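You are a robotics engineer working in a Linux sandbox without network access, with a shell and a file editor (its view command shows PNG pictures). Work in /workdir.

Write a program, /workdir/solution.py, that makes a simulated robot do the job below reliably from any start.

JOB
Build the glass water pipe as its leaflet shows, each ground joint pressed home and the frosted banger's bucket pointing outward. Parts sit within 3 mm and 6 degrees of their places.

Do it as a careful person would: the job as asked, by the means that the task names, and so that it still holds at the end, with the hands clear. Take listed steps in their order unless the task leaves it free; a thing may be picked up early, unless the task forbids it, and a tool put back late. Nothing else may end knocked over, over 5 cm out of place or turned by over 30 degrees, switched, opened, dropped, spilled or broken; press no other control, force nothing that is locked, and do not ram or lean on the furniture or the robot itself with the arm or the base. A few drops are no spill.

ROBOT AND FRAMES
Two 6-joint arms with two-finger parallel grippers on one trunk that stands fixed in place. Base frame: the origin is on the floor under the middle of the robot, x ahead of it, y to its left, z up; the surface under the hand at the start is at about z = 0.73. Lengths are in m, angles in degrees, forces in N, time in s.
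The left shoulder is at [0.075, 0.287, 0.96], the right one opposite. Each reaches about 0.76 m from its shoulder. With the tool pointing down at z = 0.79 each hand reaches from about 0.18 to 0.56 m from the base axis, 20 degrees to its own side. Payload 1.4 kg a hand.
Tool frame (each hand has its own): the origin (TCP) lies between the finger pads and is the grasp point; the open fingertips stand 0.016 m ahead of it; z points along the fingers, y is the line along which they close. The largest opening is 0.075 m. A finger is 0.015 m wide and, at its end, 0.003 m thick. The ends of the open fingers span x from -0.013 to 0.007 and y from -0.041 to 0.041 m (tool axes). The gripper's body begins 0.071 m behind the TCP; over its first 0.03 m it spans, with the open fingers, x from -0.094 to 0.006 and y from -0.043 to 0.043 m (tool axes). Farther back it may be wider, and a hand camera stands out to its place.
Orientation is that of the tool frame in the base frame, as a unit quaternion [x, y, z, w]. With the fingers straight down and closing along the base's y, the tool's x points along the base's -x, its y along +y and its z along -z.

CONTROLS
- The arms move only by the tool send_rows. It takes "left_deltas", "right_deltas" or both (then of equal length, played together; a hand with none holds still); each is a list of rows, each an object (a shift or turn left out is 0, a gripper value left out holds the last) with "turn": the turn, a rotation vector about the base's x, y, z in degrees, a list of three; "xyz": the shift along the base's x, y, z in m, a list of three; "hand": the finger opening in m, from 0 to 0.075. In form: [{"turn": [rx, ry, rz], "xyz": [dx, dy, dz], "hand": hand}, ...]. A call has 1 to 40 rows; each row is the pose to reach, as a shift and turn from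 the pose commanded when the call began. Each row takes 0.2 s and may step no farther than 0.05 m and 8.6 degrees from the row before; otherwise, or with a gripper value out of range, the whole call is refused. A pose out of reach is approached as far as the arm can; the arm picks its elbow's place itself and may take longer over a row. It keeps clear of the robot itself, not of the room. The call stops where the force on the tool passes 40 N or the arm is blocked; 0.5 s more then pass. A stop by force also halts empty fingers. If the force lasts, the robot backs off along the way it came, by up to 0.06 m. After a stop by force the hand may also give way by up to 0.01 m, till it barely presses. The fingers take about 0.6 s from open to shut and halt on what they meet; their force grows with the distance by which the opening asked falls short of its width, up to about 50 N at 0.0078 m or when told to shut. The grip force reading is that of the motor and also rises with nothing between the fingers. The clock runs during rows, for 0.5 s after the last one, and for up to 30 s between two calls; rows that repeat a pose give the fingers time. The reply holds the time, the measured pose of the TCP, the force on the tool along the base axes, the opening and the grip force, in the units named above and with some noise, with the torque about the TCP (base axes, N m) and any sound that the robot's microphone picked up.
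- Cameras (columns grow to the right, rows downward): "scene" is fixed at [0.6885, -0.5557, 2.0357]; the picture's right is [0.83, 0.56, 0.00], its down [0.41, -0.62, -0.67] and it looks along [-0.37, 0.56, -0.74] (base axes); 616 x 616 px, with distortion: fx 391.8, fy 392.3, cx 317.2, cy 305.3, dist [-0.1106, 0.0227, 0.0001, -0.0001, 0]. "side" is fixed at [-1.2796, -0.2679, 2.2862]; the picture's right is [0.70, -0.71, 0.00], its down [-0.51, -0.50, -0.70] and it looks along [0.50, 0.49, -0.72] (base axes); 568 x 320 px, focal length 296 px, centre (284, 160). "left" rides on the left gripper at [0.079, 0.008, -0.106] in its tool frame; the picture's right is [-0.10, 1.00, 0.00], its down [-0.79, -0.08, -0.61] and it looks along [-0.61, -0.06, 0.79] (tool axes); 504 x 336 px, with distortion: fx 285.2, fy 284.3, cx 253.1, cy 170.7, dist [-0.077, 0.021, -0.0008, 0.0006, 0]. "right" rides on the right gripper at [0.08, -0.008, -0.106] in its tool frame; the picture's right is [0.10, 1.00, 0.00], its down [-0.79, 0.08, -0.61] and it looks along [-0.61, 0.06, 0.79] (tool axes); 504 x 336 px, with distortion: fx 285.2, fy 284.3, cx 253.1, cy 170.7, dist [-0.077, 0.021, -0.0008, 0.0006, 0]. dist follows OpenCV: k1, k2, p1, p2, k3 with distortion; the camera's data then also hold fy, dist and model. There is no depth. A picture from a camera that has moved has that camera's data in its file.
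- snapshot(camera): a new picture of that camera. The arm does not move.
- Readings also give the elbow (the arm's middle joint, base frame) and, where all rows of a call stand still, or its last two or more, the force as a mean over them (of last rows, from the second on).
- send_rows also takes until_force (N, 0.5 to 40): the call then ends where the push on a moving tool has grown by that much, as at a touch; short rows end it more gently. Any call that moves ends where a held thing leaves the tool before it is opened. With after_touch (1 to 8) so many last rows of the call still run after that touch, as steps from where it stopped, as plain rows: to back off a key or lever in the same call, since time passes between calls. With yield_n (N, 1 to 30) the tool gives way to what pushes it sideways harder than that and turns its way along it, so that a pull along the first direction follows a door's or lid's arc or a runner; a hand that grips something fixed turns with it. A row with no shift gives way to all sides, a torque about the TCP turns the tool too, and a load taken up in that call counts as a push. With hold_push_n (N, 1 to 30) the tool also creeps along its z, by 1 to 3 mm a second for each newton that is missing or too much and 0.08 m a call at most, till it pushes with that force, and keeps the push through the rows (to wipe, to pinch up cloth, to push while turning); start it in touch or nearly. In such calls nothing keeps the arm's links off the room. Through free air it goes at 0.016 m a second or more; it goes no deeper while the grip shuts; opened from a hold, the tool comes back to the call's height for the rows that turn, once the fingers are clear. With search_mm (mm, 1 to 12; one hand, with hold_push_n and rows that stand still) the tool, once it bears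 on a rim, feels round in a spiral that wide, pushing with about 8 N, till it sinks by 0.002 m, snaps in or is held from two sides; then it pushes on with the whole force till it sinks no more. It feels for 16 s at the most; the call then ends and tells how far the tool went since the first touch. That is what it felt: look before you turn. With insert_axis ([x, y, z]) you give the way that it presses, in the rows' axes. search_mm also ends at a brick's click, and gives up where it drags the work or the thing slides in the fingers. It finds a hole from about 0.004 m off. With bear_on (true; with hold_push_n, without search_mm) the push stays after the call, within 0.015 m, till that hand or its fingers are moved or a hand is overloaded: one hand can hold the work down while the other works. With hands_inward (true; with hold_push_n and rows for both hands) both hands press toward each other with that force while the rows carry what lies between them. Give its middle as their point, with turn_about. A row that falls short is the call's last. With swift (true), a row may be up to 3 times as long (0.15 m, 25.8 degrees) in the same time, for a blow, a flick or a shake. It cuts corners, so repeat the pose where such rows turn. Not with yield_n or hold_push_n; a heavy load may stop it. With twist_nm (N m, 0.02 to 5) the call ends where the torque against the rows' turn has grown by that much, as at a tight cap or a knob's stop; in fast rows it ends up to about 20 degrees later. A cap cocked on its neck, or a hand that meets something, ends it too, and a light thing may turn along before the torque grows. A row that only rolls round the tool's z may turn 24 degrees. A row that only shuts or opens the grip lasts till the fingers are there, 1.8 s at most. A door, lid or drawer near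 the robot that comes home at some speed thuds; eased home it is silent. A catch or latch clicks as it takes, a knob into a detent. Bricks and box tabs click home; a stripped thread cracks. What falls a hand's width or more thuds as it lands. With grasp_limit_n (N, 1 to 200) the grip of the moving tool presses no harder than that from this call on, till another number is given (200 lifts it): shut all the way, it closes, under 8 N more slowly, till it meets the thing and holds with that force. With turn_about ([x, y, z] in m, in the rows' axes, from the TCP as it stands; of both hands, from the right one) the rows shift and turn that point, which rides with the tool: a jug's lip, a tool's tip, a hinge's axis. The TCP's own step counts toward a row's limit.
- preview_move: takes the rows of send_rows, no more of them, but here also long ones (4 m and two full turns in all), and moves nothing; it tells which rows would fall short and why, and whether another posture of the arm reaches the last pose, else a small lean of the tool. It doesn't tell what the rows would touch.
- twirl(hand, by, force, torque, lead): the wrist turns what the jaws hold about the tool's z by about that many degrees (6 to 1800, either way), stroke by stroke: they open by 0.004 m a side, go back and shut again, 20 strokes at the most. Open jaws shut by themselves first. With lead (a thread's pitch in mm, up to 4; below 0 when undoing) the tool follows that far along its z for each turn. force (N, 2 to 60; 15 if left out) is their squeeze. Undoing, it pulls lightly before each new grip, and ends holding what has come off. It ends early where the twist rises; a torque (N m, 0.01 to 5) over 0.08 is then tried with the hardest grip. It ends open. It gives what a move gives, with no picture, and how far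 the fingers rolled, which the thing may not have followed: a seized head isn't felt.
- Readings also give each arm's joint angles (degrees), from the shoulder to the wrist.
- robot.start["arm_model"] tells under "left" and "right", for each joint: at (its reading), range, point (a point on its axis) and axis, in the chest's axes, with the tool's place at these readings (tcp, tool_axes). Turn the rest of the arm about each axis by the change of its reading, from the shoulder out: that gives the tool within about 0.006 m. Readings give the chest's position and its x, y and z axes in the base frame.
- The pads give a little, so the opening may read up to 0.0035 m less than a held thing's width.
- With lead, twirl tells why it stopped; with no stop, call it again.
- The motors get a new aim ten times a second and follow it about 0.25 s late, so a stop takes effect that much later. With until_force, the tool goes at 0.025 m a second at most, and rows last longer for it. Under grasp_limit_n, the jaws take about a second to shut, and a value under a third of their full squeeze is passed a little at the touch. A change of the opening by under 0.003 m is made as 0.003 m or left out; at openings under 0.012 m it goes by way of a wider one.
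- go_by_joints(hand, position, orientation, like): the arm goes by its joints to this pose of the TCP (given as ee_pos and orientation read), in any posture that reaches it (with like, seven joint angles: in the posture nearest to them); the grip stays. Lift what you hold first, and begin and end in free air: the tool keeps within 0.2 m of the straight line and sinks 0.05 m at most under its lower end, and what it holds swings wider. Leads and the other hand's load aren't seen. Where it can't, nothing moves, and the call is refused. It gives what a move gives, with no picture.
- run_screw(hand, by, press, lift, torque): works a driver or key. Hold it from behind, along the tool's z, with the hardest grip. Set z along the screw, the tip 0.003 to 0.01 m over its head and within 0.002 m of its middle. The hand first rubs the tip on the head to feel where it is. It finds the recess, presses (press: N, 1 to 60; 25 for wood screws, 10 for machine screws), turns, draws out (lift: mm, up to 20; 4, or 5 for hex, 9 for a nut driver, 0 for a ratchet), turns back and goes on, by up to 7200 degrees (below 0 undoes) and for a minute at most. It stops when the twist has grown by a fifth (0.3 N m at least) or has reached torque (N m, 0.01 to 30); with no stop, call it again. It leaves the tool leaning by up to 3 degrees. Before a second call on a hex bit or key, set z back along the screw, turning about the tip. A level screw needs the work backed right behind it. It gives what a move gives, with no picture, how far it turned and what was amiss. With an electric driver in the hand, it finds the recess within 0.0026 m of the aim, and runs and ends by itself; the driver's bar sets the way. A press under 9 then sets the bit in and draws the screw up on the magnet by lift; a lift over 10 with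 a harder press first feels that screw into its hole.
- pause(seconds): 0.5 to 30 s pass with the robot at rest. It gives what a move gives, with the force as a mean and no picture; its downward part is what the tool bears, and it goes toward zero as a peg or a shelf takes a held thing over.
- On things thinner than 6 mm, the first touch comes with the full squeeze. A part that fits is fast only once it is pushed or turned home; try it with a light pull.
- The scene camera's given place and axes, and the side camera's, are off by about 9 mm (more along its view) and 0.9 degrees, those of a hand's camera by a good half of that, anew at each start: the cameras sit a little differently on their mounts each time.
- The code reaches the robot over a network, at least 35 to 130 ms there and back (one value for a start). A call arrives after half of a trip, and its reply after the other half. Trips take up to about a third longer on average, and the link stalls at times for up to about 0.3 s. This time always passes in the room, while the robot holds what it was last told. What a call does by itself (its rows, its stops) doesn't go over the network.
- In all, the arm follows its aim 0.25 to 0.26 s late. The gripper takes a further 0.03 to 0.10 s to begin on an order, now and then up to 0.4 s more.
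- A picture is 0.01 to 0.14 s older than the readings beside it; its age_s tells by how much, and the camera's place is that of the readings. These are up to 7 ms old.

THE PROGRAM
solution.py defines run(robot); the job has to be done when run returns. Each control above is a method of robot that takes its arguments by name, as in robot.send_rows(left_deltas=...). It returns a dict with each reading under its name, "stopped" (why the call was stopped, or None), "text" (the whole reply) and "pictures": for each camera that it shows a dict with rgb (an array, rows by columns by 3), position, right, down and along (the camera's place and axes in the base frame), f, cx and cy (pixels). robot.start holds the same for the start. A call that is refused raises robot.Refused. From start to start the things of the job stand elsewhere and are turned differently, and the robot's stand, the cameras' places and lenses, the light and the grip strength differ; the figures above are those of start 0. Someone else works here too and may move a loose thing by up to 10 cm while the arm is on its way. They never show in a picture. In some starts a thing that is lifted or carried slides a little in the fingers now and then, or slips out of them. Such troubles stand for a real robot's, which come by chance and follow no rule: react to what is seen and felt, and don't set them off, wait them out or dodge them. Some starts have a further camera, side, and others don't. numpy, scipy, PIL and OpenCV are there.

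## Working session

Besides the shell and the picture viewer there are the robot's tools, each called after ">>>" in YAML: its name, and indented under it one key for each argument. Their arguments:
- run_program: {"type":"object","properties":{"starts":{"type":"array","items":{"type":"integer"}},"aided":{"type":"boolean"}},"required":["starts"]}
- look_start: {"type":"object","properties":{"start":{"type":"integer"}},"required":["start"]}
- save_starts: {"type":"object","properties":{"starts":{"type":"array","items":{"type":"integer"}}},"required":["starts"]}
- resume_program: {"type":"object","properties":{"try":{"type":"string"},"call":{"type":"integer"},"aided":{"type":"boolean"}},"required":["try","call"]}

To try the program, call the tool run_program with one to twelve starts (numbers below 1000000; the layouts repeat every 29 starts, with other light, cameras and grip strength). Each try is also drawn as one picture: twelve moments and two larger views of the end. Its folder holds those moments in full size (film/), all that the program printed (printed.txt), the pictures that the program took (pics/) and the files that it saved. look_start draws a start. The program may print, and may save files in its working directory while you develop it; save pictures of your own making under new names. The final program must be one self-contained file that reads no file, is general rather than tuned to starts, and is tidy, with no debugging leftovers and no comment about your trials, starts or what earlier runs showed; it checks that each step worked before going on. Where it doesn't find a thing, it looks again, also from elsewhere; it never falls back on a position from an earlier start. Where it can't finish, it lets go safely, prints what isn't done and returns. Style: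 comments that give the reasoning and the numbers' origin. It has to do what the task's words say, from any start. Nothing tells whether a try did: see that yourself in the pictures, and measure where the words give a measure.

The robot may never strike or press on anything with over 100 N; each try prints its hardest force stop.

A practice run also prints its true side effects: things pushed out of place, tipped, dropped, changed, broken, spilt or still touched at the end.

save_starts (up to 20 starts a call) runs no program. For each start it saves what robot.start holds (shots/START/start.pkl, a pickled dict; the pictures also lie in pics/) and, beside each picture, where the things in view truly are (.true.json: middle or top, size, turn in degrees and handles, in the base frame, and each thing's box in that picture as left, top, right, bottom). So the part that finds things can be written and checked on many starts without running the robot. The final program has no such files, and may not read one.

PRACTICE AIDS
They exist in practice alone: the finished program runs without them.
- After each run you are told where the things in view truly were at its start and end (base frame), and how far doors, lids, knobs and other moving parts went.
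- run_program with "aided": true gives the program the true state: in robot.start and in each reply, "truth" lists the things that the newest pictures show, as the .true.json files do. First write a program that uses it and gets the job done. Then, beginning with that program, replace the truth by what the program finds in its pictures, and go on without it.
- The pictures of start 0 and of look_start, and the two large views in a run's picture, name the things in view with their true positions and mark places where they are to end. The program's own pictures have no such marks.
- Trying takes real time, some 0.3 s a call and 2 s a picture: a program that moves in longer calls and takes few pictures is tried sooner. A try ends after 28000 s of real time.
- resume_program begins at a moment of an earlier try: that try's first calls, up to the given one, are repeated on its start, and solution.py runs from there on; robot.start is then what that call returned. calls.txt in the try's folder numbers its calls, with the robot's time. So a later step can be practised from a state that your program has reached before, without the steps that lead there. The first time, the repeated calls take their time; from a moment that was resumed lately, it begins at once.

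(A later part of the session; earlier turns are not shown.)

>>> run_program:
  starts: [7010,7011,7012,7013,7014,7015,7016,7017,7018,7019,7020,7021]

```text
start 7010: the program ran to its end; ended at 944 s after 667 calls; force stops 0; side effects: none; picture: runs/038_start7010/film.png
truly, at the start (base frame, m): honeycomb diffuser middle [0.407, 0.293, 0.757], turned -78.0 degrees; honeycomb diffuser middle [0.423, -0.257, 0.757], turned -91.0 degrees; banger liner middle [0.425, -0.121, 0.752], turned -91.0 degrees; bubble cap middle [0.424, -0.189, 0.771], turned -91.0 degrees; bowl lid middle [0.393, 0.359, 0.764], turned -78.0 degrees; long downstem middle [0.528, 0.319, 0.774], turned -78.0 degrees; reclaim catcher middle [0.549, -0.124, 0.771], turned -91.0 degrees; blue chamber middle [0.547, -0.26, 0.778], turned -91.0 degrees; small ash catcher middle [0.514, 0.385, 0.777], turned -78.0 degrees; frosted banger middle [0.487, -0.147, 0.765], turned -91.0 degrees; short downstem middle [0.597, 0.202, 0.741], turned -43.0 degrees; green chamber middle [0.499, 0.452, 0.778], turned -78.0 degrees; round bowl middle [0.453, 0.372, 0.762], turned -78.0 degrees; straight mouthpiece middle [0.548, -0.192, 0.787], turned -91.0 degrees; first bamboo rack middle [0.453, 0.372, 0.744], turned -78.0 degrees; second bamboo rack middle [0.486, -0.191, 0.744], turned -91.0 degrees
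truly, at the end (base frame, m): banger liner middle [0.499, -0.053, 0.881], turned -93.0 degrees; bubble cap middle [0.499, -0.053, 0.911], turned -75.0 degrees; bowl lid middle [0.499, 0.15, 0.95], turned -115.0 degrees; long downstem middle [0.498, 0.15, 0.793], turned -100.0 degrees; reclaim catcher middle [0.498, -0.01, 0.821], turned -57.0 degrees; blue chamber middle [0.498, 0.07, 0.835], turned -55.0 degrees; small ash catcher middle [0.498, 0.15, 0.852], turned -108.0 degrees; frosted banger middle [0.498, -0.034, 0.861], turned -91.0 degrees; short downstem middle [0.498, 0.15, 0.884], turned -153.0 degrees; green chamber middle [0.498, 0.07, 0.895], turned -113.0 degrees; round bowl middle [0.498, 0.15, 0.92], turned -102.0 degrees; straight mouthpiece middle [0.498, 0.07, 0.964], turned -68.0 degrees; first bamboo rack middle [0.453, 0.372, 0.744], turned -78.0 degrees; second bamboo rack middle [0.486, -0.191, 0.744], turned -91.0 degrees
The pipe is built.

start 7011: the program ran to its end; ended at 972 s after 671 calls; force stops 0; side effects: none; picture: runs/038_start7011/film.png
truly, at the start (base frame, m): honeycomb diffuser middle [0.427, 0.229, 0.757], turned -87.0 degrees; honeycomb diffuser middle [0.458, -0.322, 0.757], turned -75.0 degrees; banger liner middle [0.421, -0.191, 0.752], turned -75.0 degrees; bubble cap middle [0.44, -0.257, 0.771], turned -75.0 degrees; bowl lid middle [0.423, 0.297, 0.764], turned -87.0 degrees; long downstem middle [0.413, 0.405, 0.77], turned 23.0 degrees; reclaim catcher middle [0.541, -0.158, 0.771], turned -75.0 degrees; blue chamber middle [0.577, -0.289, 0.778], turned -75.0 degrees; small ash catcher middle [0.547, 0.304, 0.777], turned -87.0 degrees; frosted banger middle [0.488,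 -0.199, 0.765], turned -75.0 degrees; short downstem middle [0.496, 0.166, 0.741], turned -164.0 degrees; green chamber middle [0.543, 0.372, 0.778], turned -87.0 degrees; round bowl middle [0.485, 0.301, 0.762], turned -87.0 degrees; straight mouthpiece middle [0.559, -0.224, 0.787], turned -75.0 degrees; first bamboo rack middle [0.485, 0.301, 0.744], turned -87.0 degrees; second bamboo rack middle [0.499, -0.24, 0.744], turned -75.0 degrees
truly, at the end (base frame, m): banger liner middle [0.498, -0.103, 0.881], turned -59.0 degrees; bubble cap middle [0.498, -0.103, 0.911], turned -47.0 degrees; bowl lid middle [0.499, 0.1, 0.95], turned -107.0 degrees; long downstem middle [0.499, 0.1, 0.793], turned -20.0 degrees; reclaim catcher middle [0.498, -0.06, 0.821], turned -47.0 degrees; blue chamber middle [0.498, 0.02, 0.835], turned 30.0 degrees; small ash catcher middle [0.499, 0.1, 0.852], turned -98.0 degrees; frosted banger middle [0.498, -0.085, 0.861], turned -91.0 degrees; short downstem middle [0.499, 0.1, 0.884], turned 171.0 degrees; green chamber middle [0.498, 0.02, 0.895], turned -127.0 degrees; round bowl middle [0.499, 0.1, 0.92], turned -117.0 degrees; straight mouthpiece middle [0.498, 0.02, 0.964], turned -52.0 degrees; first bamboo rack middle [0.485, 0.3, 0.744], turned -87.0 degrees; second bamboo rack middle [0.499, -0.24, 0.744], turned -74.0 degrees
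The pipe is built.

start 7012: the program ran to its end; ended at 963 s after 610 calls; force stops 0; side effects: none; picture: runs/038_start7012/film.png
truly, at the start (base frame, m): honeycomb diffuser middle [0.382, 0.188, 0.757], turned -90.0 degrees; honeycomb diffuser middle [0.366, -0.373, 0.757], turned -90.0 degrees; banger liner middle [0.366, -0.237, 0.752], turned -90.0 degrees; bubble cap middle [0.366, -0.305, 0.771], turned -90.0 degrees; bowl lid middle [0.382, 0.256, 0.764], turned -90.0 degrees; long downstem middle [0.506, 0.188, 0.774], turned -90.0 degrees; reclaim catcher middle [0.31, -0.092, 0.745], turned 160.0 degrees; blue chamber middle [0.49, -0.373, 0.778], turned -90.0 degrees; small ash catcher middle [0.506, 0.256, 0.777], turned -90.0 degrees; frosted banger middle [0.428, -0.262, 0.765], turned -90.0 degrees; short downstem middle [0.284, 0.104, 0.741], turned 158.0 degrees; green chamber middle [0.505, 0.324, 0.778], turned -90.0 degrees; round bowl middle [0.268, 0.3, 0.742], turned 168.0 degrees; straight mouthpiece middle [0.49, -0.305, 0.787], turned -90.0 degrees; second bamboo rack middle [0.428, -0.305, 0.744], turned -90.0 degrees; first bamboo rack middle [0.444, 0.256, 0.744], turned -90.0 degrees
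truly, at the end (base frame, m): banger liner middle [0.448, -0.153, 0.881], turned -78.0 degrees; bubble cap middle [0.449, -0.153, 0.911], turned -72.0 degrees; bowl lid middle [0.382, 0.256, 0.764], turned -90.0 degrees; long downstem middle [0.448, 0.05, 0.793], turned -103.0 degrees; reclaim catcher middle [0.448, -0.11, 0.821], turned -112.0 degrees; blue chamber middle [0.448, -0.03, 0.835], turned -66.0 degrees; small ash catcher middle [0.448, 0.05, 0.852], turned -121.0 degrees; frosted banger middle [0.448, -0.135, 0.861], turned -91.0 degrees; short downstem middle [0.448, 0.05, 0.884], turned -131.0 degrees; green chamber middle [0.745, 0.246, 0.753], turned -16.0 degrees; round bowl middle [0.448, 0.05, 0.92], turned 168.0 degrees; straight mouthpiece middle [0.49, -0.305, 0.787], turned -90.0 degrees; second bamboo rack middle [0.428, -0.305, 0.744], turned -90.0 degrees; first bamboo rack middle [0.444, 0.256, 0.744], turned -90.0 degrees
green chamber: the arm was stopped on its way
green chamber: no grip on it is within reach
green chamber: no grip on it is within reach
green chamber: no grip on it is within reach
green chamber: no grip on it is within reach
green chamber: no grip on it is within reach
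Not done: green chamber, bowl lid, straight mouthpiece

start 7013: the program ran to its end; ended at 914 s after 615 calls; force stops 0; side effects: none; picture: runs/038_start7013/film.png
truly, at the start (base frame, m): honeycomb diffuser middle [0.314, 0.169, 0.757], turned -100.0 degrees; honeycomb diffuser middle [0.354, -0.359, 0.757], turned -83.0 degrees; banger liner middle [0.337, -0.224, 0.752], turned -83.0 degrees; bubble cap middle [0.345, -0.291, 0.771], turned -83.0 degrees; bowl lid middle [0.326, 0.236, 0.764], turned -100.0 degrees; long downstem middle [0.437, 0.147, 0.774], turned -100.0 degrees; reclaim catcher middle [0.461, -0.209, 0.771], turned -83.0 degrees; blue chamber middle [0.477, -0.344, 0.778], turned -83.0 degrees; small ash catcher middle [0.449, 0.214, 0.777], turned -100.0 degrees; frosted banger middle [0.402, -0.241, 0.765], turned -83.0 degrees; short downstem middle [0.375, 0.158, 0.766], turned -100.0 degrees; green chamber middle [0.461, 0.281, 0.778], turned -100.0 degrees; round bowl middle [0.425, 0.393, 0.742], turned 72.0 degrees; straight mouthpiece middle [0.469, -0.277, 0.787], turned -83.0 degrees; pipe base middle [0.398, -0.03, 0.772], turned -90.0 degrees; first bamboo rack middle [0.388, 0.225, 0.744], turned -100.0 degrees
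truly, at the end (base frame, m): banger liner middle [0.399, -0.154, 0.881], turned -61.0 degrees; bubble cap middle [0.398, -0.154, 0.911], turned -60.0 degrees; bowl lid middle [0.399, 0.051, 0.95], turned -114.0 degrees; long downstem middle [0.399, 0.05, 0.793], turned -107.0 degrees; reclaim catcher middle [0.398, -0.11, 0.821], turned -69.0 degrees; blue chamber middle [0.398, -0.03, 0.835], turned -55.0 degrees; small ash catcher middle [0.399, 0.05, 0.852], turned -129.0 degrees; frosted banger middle [0.398, -0.135, 0.861], turned -90.0 degrees; short downstem middle [0.399, 0.05, 0.884], turned -106.0 degrees; green chamber middle [0.398, -0.03, 0.895], turned -131.0 degrees; round bowl middle [0.399, 0.05, 0.92], turned -125.0 degrees; straight mouthpiece middle [0.398, -0.03, 0.964], turned -58.0 degrees; second bamboo rack middle [0.407, -0.284, 0.744], turned -83.0 degrees; first bamboo rack middle [0.387, 0.225, 0.744], turned -100.0 degrees; teal t-shirt middle [0.601, -0.582, 0.774], its own corners (two of the hem, then the upper outer ends) [[0.593, -0.488, 0.733], [0.62, -0.592, 0.732], [0.472, -0.501, 0.742], [0.66, -0.513, 0.731]], the middle of its top edge [0.569, -0.692, 0.734], 12% lying open
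The pipe is built.

start 7014: the program ran to its end; ended at 966 s after 653 calls; force stops 0; side effects: none; picture: runs/038_start7014/film.png
truly, at the start (base frame, m): honeycomb diffuser middle [0.366, 0.277, 0.757], turned -90.0 degrees; honeycomb diffuser middle [0.394, -0.28, 0.757], turned -87.0 degrees; banger liner middle [0.387, -0.144, 0.752], turned -87.0 degrees; bubble cap middle [0.391, -0.212, 0.771], turned -87.0 degrees; bowl lid middle [0.366, 0.345, 0.764], turned -90.0 degrees; long downstem middle [0.379, 0.473, 0.74], turned 117.0 degrees; reclaim catcher middle [0.511, -0.138, 0.771], turned -87.0 degrees; blue chamber middle [0.518, -0.274, 0.778], turned -87.0 degrees; small ash catcher middle [0.49, 0.345, 0.777], turned -90.0 degrees; frosted banger middle [0.451, -0.166, 0.765], turned -87.0 degrees; short downstem middle [0.428, 0.277, 0.766], turned -90.0 degrees; green chamber middle [0.49, 0.413, 0.778], turned -90.0 degrees; round bowl middle [0.295, 0.413, 0.742], turned 135.0 degrees; straight mouthpiece middle [0.515, -0.206, 0.787], turned -87.0 degrees; first bamboo rack middle [0.428, 0.345, 0.744], turned -90.0 degrees; second bamboo rack middle [0.453, -0.209, 0.744], turned -87.0 degrees
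truly, at the end (base frame, m): banger liner middle [0.448, -0.055, 0.881], turned -82.0 degrees; bubble cap middle [0.449, -0.054, 0.911], turned -68.0 degrees; bowl lid middle [0.449, 0.15, 0.95], turned -119.0 degrees; long downstem middle [0.449, 0.15, 0.793], turned 177.0 degrees; reclaim catcher middle [0.448, -0.01, 0.821], turned -55.0 degrees; blue chamber middle [0.448, 0.07, 0.835], turned -53.0 degrees; small ash catcher middle [0.449, 0.15, 0.852], turned -109.0 degrees; frosted banger middle [0.448, -0.035, 0.861], turned -90.0 degrees; short downstem middle [0.449, 0.15, 0.884], turned -100.0 degrees; green chamber middle [0.448, 0.07, 0.895], turned -139.0 degrees; round bowl middle [0.449, 0.15, 0.92], turned -107.0 degrees; straight mouthpiece middle [0.448, 0.07, 0.964], turned -54.0 degrees; first bamboo rack middle [0.428, 0.345, 0.744], turned -90.0 degrees; second bamboo rack middle [0.453, -0.209, 0.744], turned -87.0 degrees; teal t-shirt middle [0.651, -0.482, 0.774], its own corners (two of the hem, then the upper outer ends) [[0.643, -0.388, 0.733], [0.67, -0.492, 0.732], [0.522, -0.401, 0.742], [0.71, -0.413, 0.731]], the middle of its top edge [0.619, -0.592, 0.734], 12% lying open
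The pipe is built.

start 7015: the program ran to its end; ended at 1021 s after 707 calls; force stops 0; side effects: none; picture: runs/038_start7015/film.png
truly, at the start (base frame, m): honeycomb diffuser middle [0.416, 0.327, 0.757], turned -90.0 degrees; honeycomb diffuser middle [0.416, -0.223, 0.757], turned -90.0 degrees; banger liner middle [0.416, -0.087, 0.752], turned -90.0 degrees; bubble cap middle [0.416, -0.155, 0.771], turned -90.0 degrees; bowl lid middle [0.416, 0.395, 0.764], turned -90.0 degrees; long downstem middle [0.353, 0.268, 0.74], turned 123.0 degrees; reclaim catcher middle [0.54, -0.087, 0.771], turned -90.0 degrees; blue chamber middle [0.54, -0.223, 0.778], turned -90.0 degrees; small ash catcher middle [0.54, 0.395, 0.777], turned -90.0 degrees; frosted banger middle [0.478, -0.111, 0.765], turned -90.0 degrees; short downstem middle [0.323, 0.521, 0.741], turned -148.0 degrees; green chamber middle [0.54, 0.463, 0.778], turned -90.0 degrees; round bowl middle [0.478, 0.395, 0.762], turned -90.0 degrees; straight mouthpiece middle [0.54, -0.155, 0.787], turned -90.0 degrees; first bamboo rack middle [0.478, 0.395, 0.744], turned -90.0 degrees; second bamboo rack middle [0.478, -0.155, 0.744], turned -90.0 degrees
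truly, at the end (base frame, m): banger liner middle [0.498, -0.002, 0.881], turned -77.0 degrees; bubble cap middle [0.498, -0.002, 0.911], turned -88.0 degrees; bowl lid middle [0.498, 0.2, 0.95], turned -125.0 degrees; long downstem middle [0.498, 0.201, 0.793], turned -164.0 degrees; reclaim catcher middle [0.498, 0.041, 0.821], turned -49.0 degrees; blue chamber middle [0.498, 0.121, 0.835], turned -52.0 degrees; small ash catcher middle [0.498, 0.201, 0.852], turned -117.0 degrees; frosted banger middle [0.498, 0.016, 0.861], turned -90.0 degrees; short downstem middle [0.498, 0.201, 0.884], turned -153.0 degrees; green chamber middle [0.498, 0.121, 0.895], turned -121.0 degrees; round bowl middle [0.498, 0.201, 0.92], turned -129.0 degrees; straight mouthpiece middle [0.498, 0.121, 0.964], turned -58.0 degrees; first bamboo rack middle [0.478, 0.395, 0.744], turned -90.0 degrees; second bamboo rack middle [0.478, -0.155, 0.744], turned -90.0 degrees
The pipe is built.

start 7016: the program ran to its end; ended at 871 s after 618 calls; force stops 0; side effects: none; picture: runs/038_start7016/film.png
truly, at the start (base frame, m): honeycomb diffuser middle [0.349, 0.113, 0.757], turned -86.0 degrees; honeycomb diffuser middle [0.404, -0.394, 0.757], turned -86.0 degrees; banger liner middle [0.394, -0.258, 0.752], turned -86.0 degrees; bubble cap middle [0.399, -0.326, 0.771], turned -86.0 degrees; bowl lid middle [0.344, 0.181, 0.764], turned -86.0 degrees; long downstem middle [0.473, 0.122, 0.774], turned -86.0 degrees; reclaim catcher middle [0.517, -0.249, 0.771], turned -86.0 degrees; blue chamber middle [0.527, -0.385, 0.778], turned -86.0 degrees; small ash catcher middle [0.467, 0.19, 0.777], turned -86.0 degrees; frosted banger middle [0.457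, -0.278, 0.765], turned -86.0 degrees; short downstem middle [0.411, 0.117, 0.766], turned -86.0 degrees; green chamber middle [0.462, 0.258, 0.778], turned -86.0 degrees; round bowl middle [0.406, 0.185, 0.762], turned -86.0 degrees; straight mouthpiece middle [0.522, -0.317, 0.787], turned -86.0 degrees; first bamboo rack middle [0.406, 0.185, 0.744], turned -86.0 degrees; second bamboo rack middle [0.461, -0.322, 0.744], turned -86.0 degrees
truly, at the end (base frame, m): banger liner middle [0.448, -0.203, 0.881], turned -35.0 degrees; bubble cap middle [0.448, -0.204, 0.911], turned -74.0 degrees; bowl lid middle [0.449, 0.0, 0.95], turned -117.0 degrees; long downstem middle [0.449, 0.0, 0.793], turned -108.0 degrees; reclaim catcher middle [0.448, -0.16, 0.821], turned -79.0 degrees; blue chamber middle [0.448, -0.08, 0.835], turned -17.0 degrees; small ash catcher middle [0.449, 0.0, 0.852], turned -77.0 degrees; frosted banger middle [0.448, -0.185, 0.861], turned -90.0 degrees; short downstem middle [0.449, 0.0, 0.884], turned -96.0 degrees; green chamber middle [0.448, -0.08, 0.895], turned -128.0 degrees; round bowl middle [0.449, 0.0, 0.92], turned -112.0 degrees; straight mouthpiece middle [0.448, -0.08, 0.964], turned -58.0 degrees; second bamboo rack middle [0.46, -0.322, 0.744], turned -86.0 degrees; first bamboo rack middle [0.406, 0.185, 0.744], turned -86.0 degrees
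The pipe is built.

start 7017: the program ran to its end; ended at 1057 s after 696 calls; force stops 0; side effects: none; picture: runs/038_start7017/film.png
truly, at the start (base frame, m): honeycomb diffuser middle [0.407, 0.22, 0.74], turned -74.0 degrees; honeycomb diffuser middle [0.427, -0.275, 0.757], turned -93.0 degrees; banger liner middle [0.434, -0.139, 0.752], turned -93.0 degrees; bubble cap middle [0.43, -0.207, 0.771], turned -93.0 degrees; bowl lid middle [0.457, 0.357, 0.764], turned -86.0 degrees; long downstem middle [0.595, 0.225, 0.74], turned 80.0 degrees; reclaim catcher middle [0.557, -0.146, 0.771], turned -93.0 degrees; blue chamber middle [0.551, -0.281, 0.778], turned -93.0 degrees; small ash catcher middle [0.381, 0.418, 0.769], turned -82.0 degrees; frosted banger middle [0.494, -0.167, 0.765], turned -93.0 degrees; short downstem middle [0.523, 0.293, 0.766], turned -86.0 degrees; green chamber middle [0.576, 0.433, 0.778], turned -86.0 degrees; round bowl middle [0.519, 0.361, 0.762], turned -86.0 degrees; straight mouthpiece middle [0.554, -0.213, 0.787], turned -93.0 degrees; first bamboo rack middle [0.519, 0.361, 0.744], turned -86.0 degrees; second bamboo rack middle [0.492, -0.21, 0.744], turned -93.0 degrees
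truly, at the end (base frame, m): banger liner middle [0.499, -0.053, 0.881], turned -82.0 degrees; bubble cap middle [0.499, -0.053, 0.911], turned -71.0 degrees; bowl lid middle [0.498, 0.15, 0.95], turned -104.0 degrees; long downstem middle [0.498, 0.15, 0.793], turned -114.0 degrees; reclaim catcher middle [0.498, -0.01, 0.821], turned -42.0 degrees; blue chamber middle [0.498, 0.07, 0.835], turned -59.0 degrees; small ash catcher middle [0.498, 0.15, 0.852], turned -129.0 degrees; frosted banger middle [0.498, -0.035, 0.861], turned -90.0 degrees; short downstem middle [0.498, 0.15, 0.884], turned -104.0 degrees; green chamber middle [0.498, 0.07, 0.895], turned -135.0 degrees; round bowl middle [0.498, 0.15, 0.92], turned -108.0 degrees; straight mouthpiece middle [0.498, 0.07, 0.964], turned -55.0 degrees; first bamboo rack middle [0.519, 0.361, 0.744], turned -86.0 degrees; second bamboo rack middle [0.492, -0.21, 0.744], turned -93.0 degrees
The pipe is built.

start 7018: the program ran to its end; ended at 884 s after 632 calls; force stops 0; side effects: none; picture: runs/038_start7018/film.png
truly, at the start (base frame, m): honeycomb diffuser middle [0.343, 0.215, 0.757], turned -92.0 degrees; honeycomb diffuser middle [0.359, -0.321, 0.757], turned -103.0 degrees; banger liner middle [0.389, -0.188, 0.752], turned -103.0 degrees; bubble cap middle [0.374, -0.255, 0.771], turned -103.0 degrees; bowl lid middle [0.345, 0.283, 0.764], turned -92.0 degrees; long downstem middle [0.467, 0.212, 0.774], turned -92.0 degrees; reclaim catcher middle [0.499, -0.147, 0.745], turned -15.0 degrees; blue chamber middle [0.479, -0.349, 0.778], turned -103.0 degrees; small ash catcher middle [0.469, 0.28, 0.777], turned -92.0 degrees; frosted banger middle [0.444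, -0.226, 0.765], turned -103.0 degrees; short downstem middle [0.405, 0.214, 0.766], turned -92.0 degrees; green chamber middle [0.471, 0.348, 0.778], turned -92.0 degrees; round bowl middle [0.407, 0.282, 0.762], turned -92.0 degrees; straight mouthpiece middle [0.495, -0.282, 0.787], turned -103.0 degrees; pipe base middle [0.448, 0.02, 0.772], turned -90.0 degrees; first bamboo rack middle [0.407, 0.282, 0.744], turned -92.0 degrees
truly, at the end (base frame, m): banger liner middle [0.448, -0.103, 0.881], turned -85.0 degrees; bubble cap middle [0.448, -0.102, 0.911], turned -75.0 degrees; bowl lid middle [0.449, 0.1, 0.95], turned -109.0 degrees; long downstem middle [0.449, 0.1, 0.793], turned -103.0 degrees; reclaim catcher middle [0.448, -0.06, 0.821], turned -139.0 degrees; blue chamber middle [0.448, 0.02, 0.835], turned -72.0 degrees; small ash catcher middle [0.449, 0.1, 0.852], turned -112.0 degrees; frosted banger middle [0.448, -0.084, 0.861], turned -91.0 degrees; short downstem middle [0.449, 0.1, 0.884], turned -96.0 degrees; green chamber middle [0.448, 0.02, 0.895], turned -138.0 degrees; round bowl middle [0.449, 0.1, 0.92], turned -119.0 degrees; straight mouthpiece middle [0.448, 0.02, 0.964], turned -68.0 degrees; first bamboo rack middle [0.407, 0.281, 0.744], turned -92.0 degrees; second bamboo rack middle [0.434, -0.269, 0.744], turned -103.0 degrees
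The pipe is built.

start 7019: the program ran to its end; ended at 1215 s after 880 calls; force stops 0; side effects: none; picture: runs/038_start7019/film.png
truly, at the start (base frame, m): honeycomb diffuser middle [0.432, 0.266, 0.757], turned -78.0 degrees; honeycomb diffuser middle [0.438, -0.287, 0.757], turned -89.0 degrees; banger liner middle [0.436, -0.151, 0.752], turned -89.0 degrees; bubble cap middle [0.437, -0.219, 0.771], turned -89.0 degrees; bowl lid middle [0.417, 0.332, 0.764], turned -78.0 degrees; long downstem middle [0.574, 0.22, 0.74], turned -96.0 degrees; reclaim catcher middle [0.56, -0.149, 0.771], turned -89.0 degrees; blue chamber middle [0.562, -0.285, 0.778], turned -89.0 degrees; small ash catcher middle [0.436, 0.501, 0.748], turned 168.0 degrees; frosted banger middle [0.498, -0.175, 0.765], turned -89.0 degrees; short downstem middle [0.492, 0.279, 0.766], turned -78.0 degrees; green chamber middle [0.524, 0.425, 0.778], turned -78.0 degrees; round bowl middle [0.389, 0.447, 0.742], turned 43.0 degrees; straight mouthpiece middle [0.561, -0.217, 0.787], turned -89.0 degrees; first bamboo rack middle [0.478, 0.345, 0.744], turned -78.0 degrees; pipe base middle [0.498, 0.07, 0.772], turned -90.0 degrees
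truly, at the end (base frame, m): banger liner middle [0.5, -0.053, 0.881], turned -91.0 degrees; bubble cap middle [0.5, -0.053, 0.911], turned -68.0 degrees; bowl lid middle [0.499, 0.151, 0.95], turned -96.0 degrees; long downstem middle [0.499, 0.15, 0.793], turned 157.0 degrees; reclaim catcher middle [0.499, -0.01, 0.821], turned -56.0 degrees; blue chamber middle [0.499, 0.07, 0.835], turned -61.0 degrees; small ash catcher middle [0.499, 0.15, 0.852], turned 99.0 degrees; frosted banger middle [0.499, -0.034, 0.861], turned -90.0 degrees; short downstem middle [0.499, 0.15, 0.884], turned -81.0 degrees; green chamber middle [0.499, 0.07, 0.895], turned -132.0 degrees; round bowl middle [0.499, 0.15, 0.92], turned -124.0 degrees; straight mouthpiece middle [0.499, 0.07, 0.964], turned -58.0 degrees; first bamboo rack middle [0.489, 0.34, 0.744], turned -80.0 degrees; second bamboo rack middle [0.499, -0.218, 0.744], turned -89.0 degrees
The pipe is built.

start 7020: the program ran to its end; ended at 932 s after 616 calls; force stops 0; side effects: none; picture: runs/038_start7020/film.png
truly, at the start (base frame, m): honeycomb diffuser middle [0.443, 0.205, 0.757], turned -108.0 degrees; banger liner middle [0.495, -0.228, 0.752], turned -95.0 degrees; bubble cap middle [0.489, -0.296, 0.771], turned -95.0 degrees; long downstem middle [0.561, 0.168, 0.774], turned -108.0 degrees; reclaim catcher middle [0.619, -0.24, 0.771], turned -95.0 degrees; blue chamber middle [0.606, -0.375, 0.778], turned -95.0 degrees; small ash catcher middle [0.582, 0.233, 0.777], turned -108.0 degrees; frosted banger middle [0.555, -0.259, 0.765], turned -95.0 degrees; short downstem middle [0.502, 0.187, 0.766], turned -108.0 degrees; green chamber middle [0.602, 0.298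, 0.778], turned -108.0 degrees; round bowl middle [0.523, 0.252, 0.762], turned -107.0 degrees; straight mouthpiece middle [0.612, -0.308, 0.787], turned -95.0 degrees; first bamboo rack middle [0.523, 0.252, 0.744], turned -108.0 degrees; second bamboo rack middle [0.551, -0.302, 0.744], turned -95.0 degrees
truly, at the end (base frame, m): banger liner middle [0.55, -0.153, 0.881], turned -93.0 degrees; bubble cap middle [0.55, -0.153, 0.911], turned -80.0 degrees; bowl lid middle [0.549, 0.049, 0.95], turned -129.0 degrees; long downstem middle [0.549, 0.05, 0.793], turned -123.0 degrees; reclaim catcher middle [0.549, -0.11, 0.821], turned -58.0 degrees; blue chamber middle [0.549, -0.03, 0.835], turned -69.0 degrees; small ash catcher middle [0.549, 0.05, 0.852], turned -172.0 degrees; frosted banger middle [0.549, -0.135, 0.861], turned -89.0 degrees; short downstem middle [0.549, 0.05, 0.884], turned -119.0 degrees; green chamber middle [0.549, -0.03, 0.895], turned -139.0 degrees; round bowl middle [0.549, 0.05, 0.92], turned -134.0 degrees; straight mouthpiece middle [0.549, -0.03, 0.964], turned -67.0 degrees; second bamboo rack middle [0.55, -0.302, 0.744], turned -95.0 degrees; first bamboo rack middle [0.522, 0.252, 0.744], turned -108.0 degrees
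The pipe is built.

start 7021: the program ran to its end; ended at 836 s after 596 calls; force stops 0; side effects: none; picture: runs/038_start7021/film.png
truly, at the start (base frame, m): honeycomb diffuser middle [0.377, 0.239, 0.757], turned -77.0 degrees; honeycomb diffuser middle [0.384, -0.273, 0.757], turned -97.0 degrees; banger liner middle [0.399, -0.138, 0.752], turned -97.0 degrees; bubble cap middle [0.391, -0.206, 0.771], turned -97.0 degrees; bowl lid middle [0.361, 0.305, 0.764], turned -77.0 degrees; long downstem middle [0.497, 0.268, 0.774], turned -77.0 degrees; reclaim catcher middle [0.523, -0.153, 0.771], turned -97.0 degrees; blue chamber middle [0.507, -0.288, 0.778], turned -97.0 degrees; small ash catcher middle [0.482, 0.334, 0.777], turned -77.0 degrees; frosted banger middle [0.458, -0.17, 0.765], turned -97.0 degrees; short downstem middle [0.437, 0.253, 0.766], turned -77.0 degrees; green chamber middle [0.466, 0.4, 0.778], turned -77.0 degrees; round bowl middle [0.421, 0.32, 0.762], turned -77.0 degrees; straight mouthpiece middle [0.515, -0.22, 0.787], turned -97.0 degrees; second bamboo rack middle [0.453, -0.213, 0.744], turned -97.0 degrees; first bamboo rack middle [0.421, 0.32, 0.744], turned -77.0 degrees
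truly, at the end (base frame, m): banger liner middle [0.447, -0.053, 0.881], turned -71.0 degrees; bubble cap middle [0.448, -0.053, 0.911], turned -75.0 degrees; bowl lid middle [0.448, 0.15, 0.95], turned -94.0 degrees; long downstem middle [0.448, 0.15, 0.793], turned -95.0 degrees; reclaim catcher middle [0.448, -0.01, 0.821], turned -109.0 degrees; blue chamber middle [0.448, 0.07, 0.835], turned -48.0 degrees; small ash catcher middle [0.448, 0.15, 0.852], turned -108.0 degrees; frosted banger middle [0.448, -0.035, 0.861], turned -91.0 degrees; short downstem middle [0.448, 0.15, 0.884], turned -86.0 degrees; green chamber middle [0.448, 0.07, 0.895], turned -130.0 degrees; round bowl middle [0.448, 0.15, 0.92], turned -92.0 degrees; straight mouthpiece middle [0.448, 0.07, 0.964], turned -61.0 degrees; first bamboo rack middle [0.421, 0.32, 0.744], turned -77.0 degrees; second bamboo rack middle [0.453, -0.213, 0.744], turned -97.0 degrees; teal t-shirt middle [0.651, -0.482, 0.774], its own corners (two of the hem, then the upper outer ends) [[0.643, -0.388, 0.733], [0.67, -0.492, 0.732], [0.522, -0.401, 0.742], [0.71, -0.413, 0.731]], the middle of its top edge [0.619, -0.592, 0.734], 12% lying open
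The pipe is built.
```

```bash
cd /workdir; grep pause runs/038_*/calls.txt; tail -3 runs/038_start7012/calls.txt; n=$(grep pause runs/038_start7012/calls.txt | head -1 | cut -d' ' -f1); python3 around.py 038_start7012 $n 4 20
```

```text
runs/038_start7012/calls.txt:474 706.8 s pause
608 952.6 s send_rows
609 952.7 s snapshot
610 963.2 s send_rows
```

View /workdir/runs/038_start7012/film.png

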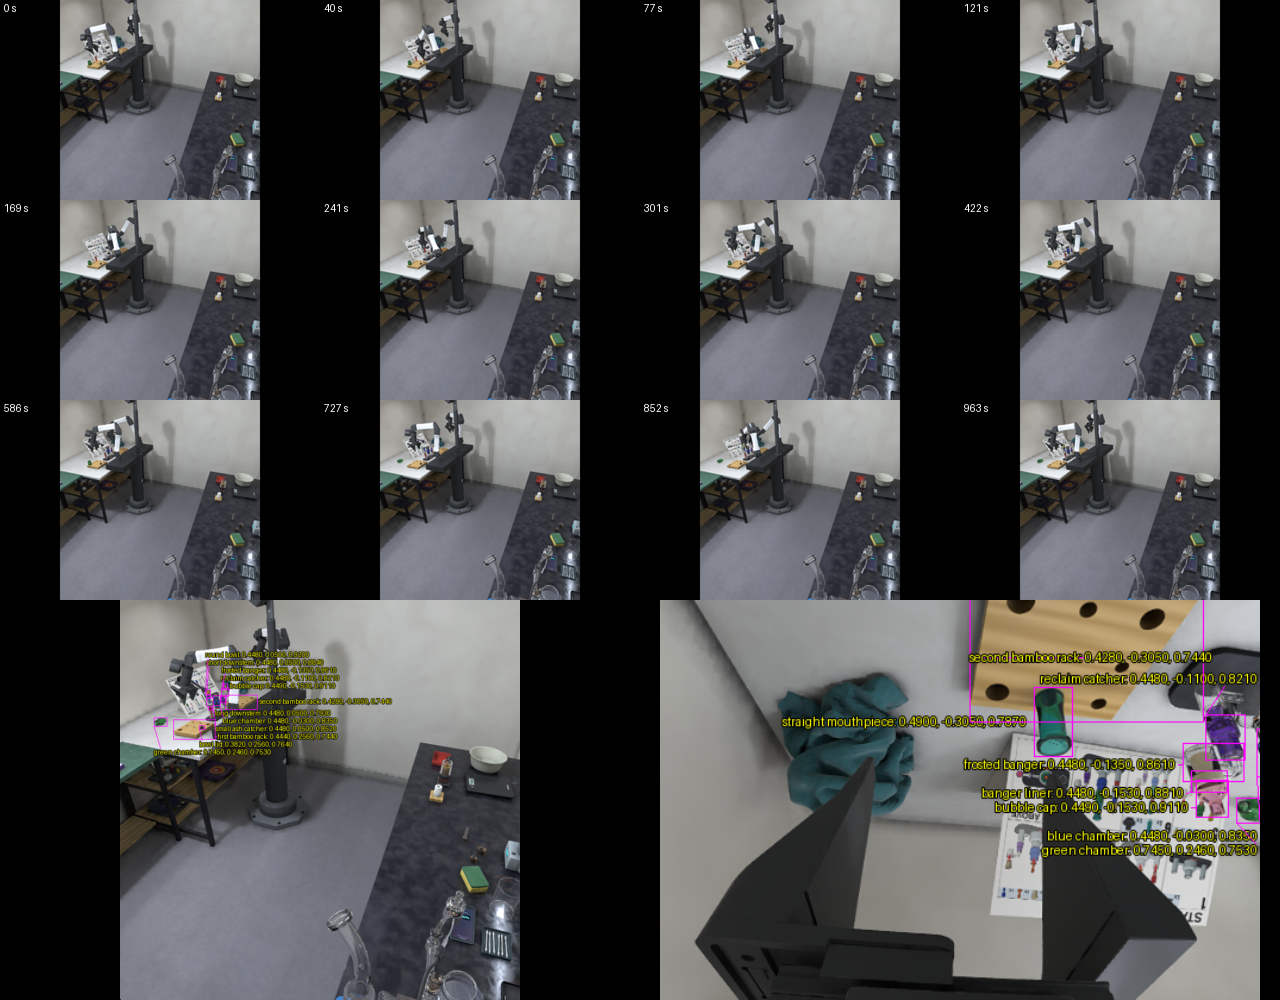

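View /tmp/a.png

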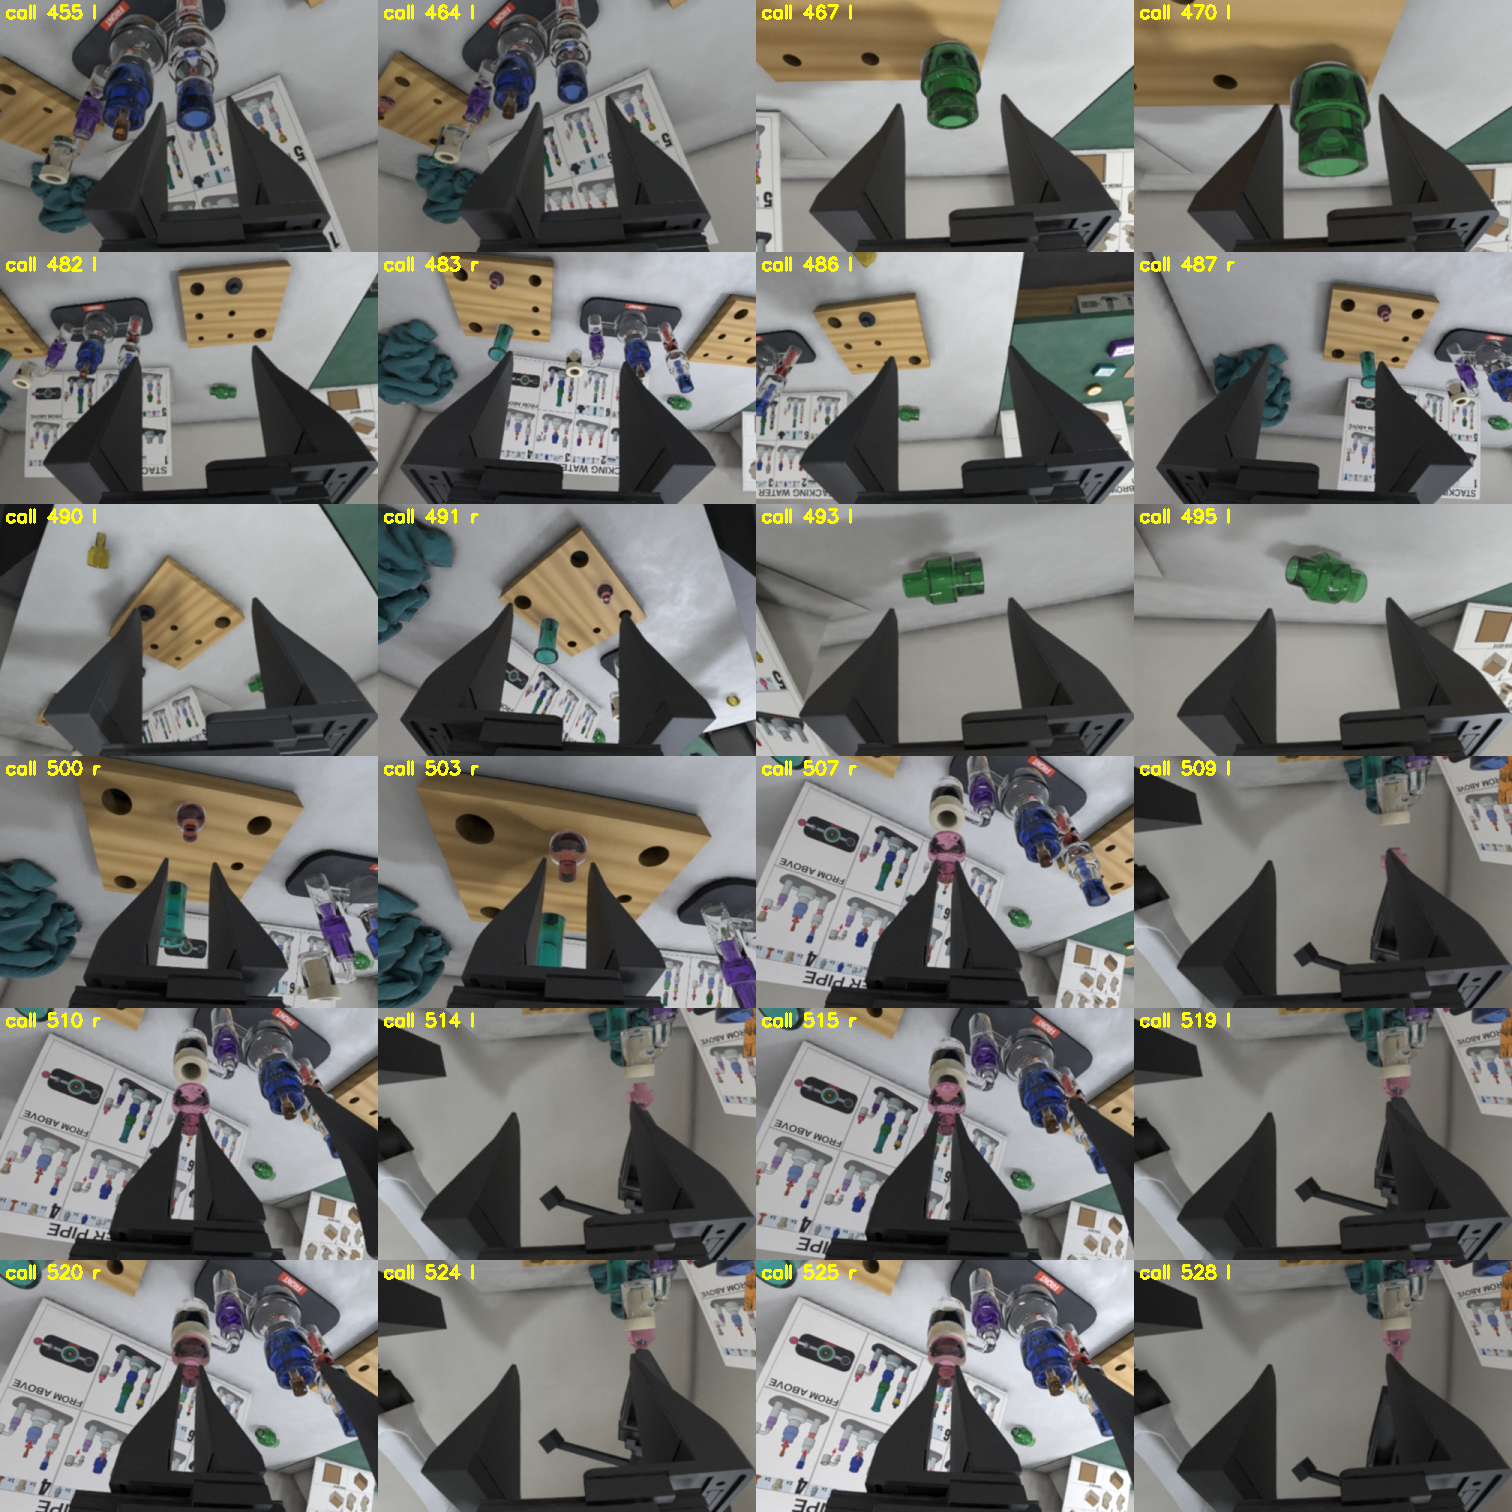

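```bash
cd /workdir; export OMP_NUM_THREADS=1 OPENBLAS_NUM_THREADS=1; nproc; sed -n 1,30p src/40_kit.py; sed -n '/^def tool_axes/,/^$/p' src/10_math.py; sed -n 468,476p runs/038_start7012/calls.txt; cat > t_far.py <<'E'
from devload import *
from multiprocessing import Pool
w=World();P=Planner(w)
R=load('026_start5040');restore(w,R['rec'][400]['before'])
for a in w.arms.values(): a.restore(np.zeros(24),0);a.set_read(PARK[a.side]);a.opening=.075
d=np.array([.448,-.03,TABLE_Z])-w.base.pose[:3,3]
w.put(w.base,None,upright((.448,-.03,TABLE_Z),0.),0*LYING);w.bench=shifted(w.bench,d*(1,1,0));w.put(w.bodies['leaflet'],None,shifted(w.bodies['leaflet'].pose,d*(1,1,0)),0*LYING)
w.put(w.racks[1],None,upright((.444,.256,TABLE_Z),0.),0*LYING);w.put(w.racks[-1],None,upright((.428,-.305,TABLE_Z),0.),0*LYING)
for m in SEATS: b=w.bodies[m];b.missed=False;w.put(b,w.racks[SLOTS[m][0]],w.racks[SLOTS[m][0]].pose@slot_pose(m),0*LYING)
for m in list(SEATS)[:9]: w.put(w.bodies[m],w.bodies[SEATS[m][0]],w.seat(w.bodies[m]),0*LYING)
p=w.bodies[os.environ.get('PART','green chamber')]
def lay(x,y,h): w.put(p,None,upright((x,y,TABLE_Z),h*DEG)@[r for r in rest_poses(p) if abs(r[2,2])<.9][0],0*LYING)
def one(a):
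    lay(*a);g=P.grips[p.name];arm=w.arms[1]
    if P.rate_pick(arm,p,g.poses,g.widths,LEAST_SPARE)[0].max()>-np.inf: return 'G'
    s=P.stroke(p)
    return '.' if s is None else 's' if (s[2]-s[1])[0,3]<-.01 else 'x'
if __name__=='__main__':
    xs=np.arange(.62,.81,.02);hs=range(0,360,30)
    with Pool(4) as pool:
        for x in xs: print('%.2f'%x,' '.join(pool.map(one,[(x,.246,h) for h in hs])),flush=True)
E
time timeout 400 python3 t_far.py
```

```text
1
# ----------------------------------------------------------------------------- the kit
# Sizes are in mm, each in the thing's own frame. They are measured from outlines in close hand-camera pictures.

TABLE_Z = 0.73
BENCH_HALF_WIDTH = 0.66  # the wall stands 0.70 m beside the kit's middle
(OTHER, PAPER, BAMBOO, PLATE, CLEAR, RED, BLUE, GREEN, TEAL, PURPLE, AMBER, YELLOW, PINK, BLACK, IVORY) = range(15)
# Seen from the kit's middle, the bench's far right corner holds a heap of cloth, which is simply kept out of.
CORNER = [box(OTHER, (30, 400), (-700, -440), (0, 160))]
RACK_TOP = 29 * MM
RACK = [box(BAMBOO, (-90, 90), (-100, 100), (4, 29))]
LEAFLET = [Block(PAPER, [(x, side * y, z) for x, y, z in ((-96, 210, 0), (38, 210, 265), (96, 150, 0)) for side in (-1, 1)])]
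BASE = [Block(PLATE, [(sx * (23 + 25 * np.cos(a)), sy * (85 + 25 * np.sin(a)), z) for sx in (-1, 1) for sy in (-1, 1)
                      for a in np.linspace(0, np.pi / 2, 7) for z in (0, 10.7)]),
        Lathe(CLEAR, [(11, 34), (44, 34), (54, 26), (58, 18.5), (85, 18.5)]),
        Lathe(CLEAR, [(11, 13.3), (78, 13.3)], frame((0, 0.08, 0))),
        Lathe(CLEAR, [(11, 13.3), (78, 13.3)], frame((0, -0.08, 0))),
        rod(CLEAR, (0, 33, 26), (0, 67, 26), 6), rod(CLEAR, (0, -33, 26), (0, -67, 26), 6)]
CHAMBER = [(0, 13.1), (21, 14.1), (21, 19.5), (29, 24), (52, 24), (55, 18.5), (81, 18.5)]
DIFFUSER = [(0, 12.8), (3.5, 12.8), (3.5, 4), (30, 4), (30, 6), (47, 6)]
SHAPES = {
    "long downstem": [Lathe(RED, [(0, 6.1), (35, 6.1), (35, 8.1), (56, 9.1), (56, 11.7), (81, 11.7)])],
    "small ash catcher": [Lathe(CLEAR, [(0, 6.2), (21, 7.1), (21, 19), (55, 19), (55, 12.5), (79, 12.5)])],
    "short downstem": [Lathe(BLUE, [(0, 6.1), (19, 6.1), (19, 8.1), (40, 9.1), (40, 11.7), (65, 11.7)])],
    "round bowl": [Lathe(YELLOW, [(0, 6.2), (21, 7.1), (21, 11.3), (31, 16), (49, 16)])],
    "bowl lid": [Lathe(BLACK, [(0, 10), (8, 10), (8, 16), (12, 16), (12, 6.7), (27, 6.7)])],
    "first diffuser": [Lathe(AMBER, DIFFUSER)],
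    "second diffuser": [Lathe(AMBER, DIFFUSER)],
    "blue chamber": [Lathe(BLUE, CHAMBER)],
    "green chamber": [Lathe(GREEN, CHAMBER)],
    "straight mouthpiece": [Lathe(TEAL, [(0, 13.1), (21, 14.1), (21, 18.8), (42, 15.8), (84, 15), (93, 20), (99, 20)])],
def tool_axes(yaw, pitch):
    """Fingers closing level, pointing along this heading, pitched this far forward of straight down."""
    return turn(np.multiply.outer(yaw, UP)) @ turn(np.multiply.outer(np.pi - pitch, (0, 1, 0)))

468 695.7 s send_rows
469 697.1 s send_rows
470 697.2 s snapshot
471 699.6 s send_rows
472 701.2 s send_rows
473 704.7 s send_rows
474 706.8 s pause
475 708.6 s send_rows
476 710.3 s send_rows
0.62 G G G G G G G G G G G G
0.64 G G G G G G G G G G G G
0.66 G G G . G G G G G . G G
0.68 G G G . G G G G G . G G
0.70 G G G . G G G G G . G G
0.72 G G . . G G G G . . G G
0.74 G G . . G G G G . . G G
0.76 G G . . . G G G . . . G
0.78 G G . . . G G G . . . G
0.80 G . . . . G G . . . . G
real	0m8.172s
user	0m9.802s
sys	0m1.424s
```

```bash
cd /workdir; export OMP_NUM_THREADS=1 OPENBLAS_NUM_THREADS=1; python3 - <<'E'
p='src/55_plan.py';s=open(p).read()
s=s.replace("np.arange(-80, 81, 40) * DEG, (0, 25 * DEG))","np.arange(-80, 81, 40) * DEG, np.array([0, 25, 40, 48, 56]) * DEG)")
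s=s.replace("room[2] / 0.02 - share, -np.inf)","room[2] / 0.02 - share - pitch, -np.inf)")
open(p,'w').write(s)
E
sed -i 's/Pool(4)/Pool(1)/' t_far.py; time timeout 400 python3 t_far.py
```

```text
0.62 G G G G G G G G G G G G
0.64 G G G G G G G G G G G G
0.66 G G G s G G G G G s G G
0.68 G G G s G G G G G s G G
0.70 G G G s G G G G G s G G
0.72 G G s s G G G G s s G G
0.74 G G s s G G G G s s G G
0.76 G G x x s G G G x x s G
0.78 G G . . . G G G . . . G
0.80 G . . . . G G . . . . G
real	0m18.416s
user	0m15.787s
sys	0m2.205s
```

```bash
cd /workdir; sed -n '/    def seat(/,/^$/p;/    def put(/,/^$/p' src/50_world.py; cat > t_far_run.py <<'E'

_run=run
def dev_setup(b,robot):
    for n in SEATS:
        if n not in('green chamber','bowl lid','straight mouthpiece'):
            p=b.world.bodies[n];p.parent=b.world.bodies[SEATS[n][0]];p.local=frame(np.array(SEATS[n][1])*MM);b.home.add(p)
def run(robot):
    class R:
        Refused=robot.Refused
        def __getattr__(s,n): return getattr(robot,n)
    r=R();st=dict(robot.start);st['pictures']={n:robot.snapshot(camera=n)['pictures'][n] for n in('left','right')};r.start=st
    _run(r)
def t_stroke(s,r,dt,p):
    if r is None: return log('  stroke none',mm(p.centre))
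    a,f,l=r;log('  stroke',a.name,'part',mm(p.centre),'axis',np.round(p.pose[:3,2],2),'first',mm(f[:3,3]),'last',mm(l[:3,3]),'z',np.round(f[:3,2],2))
traced(Planner,'stroke',t_stroke)
E
./mk.sh devtask.py t_far_run.py; export OMP_NUM_THREADS=1; cat > /tmp/q.py <<'E'
import sys;sys.path.insert(0,'/workdir')
from t_far import *
for x,h in((.745,74),(.745,106),(.745,254),(.745,286),(.76,90),(.76,60),(.70,90),(.66,90)):
    lay(x,.246,h);s=P.stroke(p)
    if s is None: print(x,h,None);continue
    a,f,l=s;print(x,h,np.round(p.centre,3),'first',np.round(f[:3,3],3),'last',np.round(l[:3,3],3),'z',np.round(f[:3,2],2),'room',np.round(P.room(a,np.array([f,backed_off(f)]),0.)*1e3,1),'route',P.route(a,backed_off(f),-.002) is not None)
E
python3 /tmp/q.py
```

```text
    def seat(self, part):
        """Where the part belongs, turned like the base: that points the banger's bucket outward."""
        parent, foot, _ = SEATS[part.name]
        return frame(carry(self.bodies[parent].pose, np.array(foot) * MM), self.base.pose[:3, :3])

    def put(self, body, parent, pose, spread, about=None):
        """Start afresh with this body at pose."""
        body.parent, body.missed = parent, False
        body.local = pose if parent is None else inverse(parent.pose) @ pose
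        self.covariance[body.states] = 0
        self.covariance[:, body.states] = 0
        self.loosen(body, spread, about)

0.745 74 [0.745 0.246 0.754] first [0.762 0.276 0.779] last [0.722 0.236 0.779] z [ 0.83 -0.07 -0.56] room [ 3.9 23.2] route True
0.745 106 [0.745 0.246 0.754] first [0.762 0.276 0.779] last [0.722 0.236 0.779] z [ 0.83 -0.07 -0.56] room [ 7.  23.2] route True
0.745 254 [0.745 0.246 0.754] first [0.734 0.301 0.754] last [0.734 0.232 0.754] z [ 0.74 -0.06 -0.67] room [ 7.2 21. ] route True
0.745 286 [0.745 0.246 0.754] first [0.762 0.276 0.779] last [0.722 0.236 0.779] z [ 0.83 -0.07 -0.56] room [ 7.5 19.8] route True
0.76 90 [0.76  0.246 0.754] first [0.748 0.301 0.767] last [0.748 0.232 0.767] z [ 0.83 -0.06 -0.56] room [9.5 9. ] route True
0.76 60 [0.76  0.246 0.754] first [0.748 0.288 0.767] last [0.748 0.232 0.767] z [ 0.83 -0.06 -0.56] room [5.6 9. ] route True
0.7 90 [0.7   0.246 0.754] first [0.73  0.247 0.781] last [0.674 0.247 0.781] z [ 0.74 -0.06 -0.67] room [ 7.9 20. ] route True
0.66 90 [0.66  0.246 0.754] first [0.705 0.247 0.77 ] last [0.635 0.247 0.77 ] z [ 0.64 -0.06 -0.77] room [12.4 17.1] route True
```

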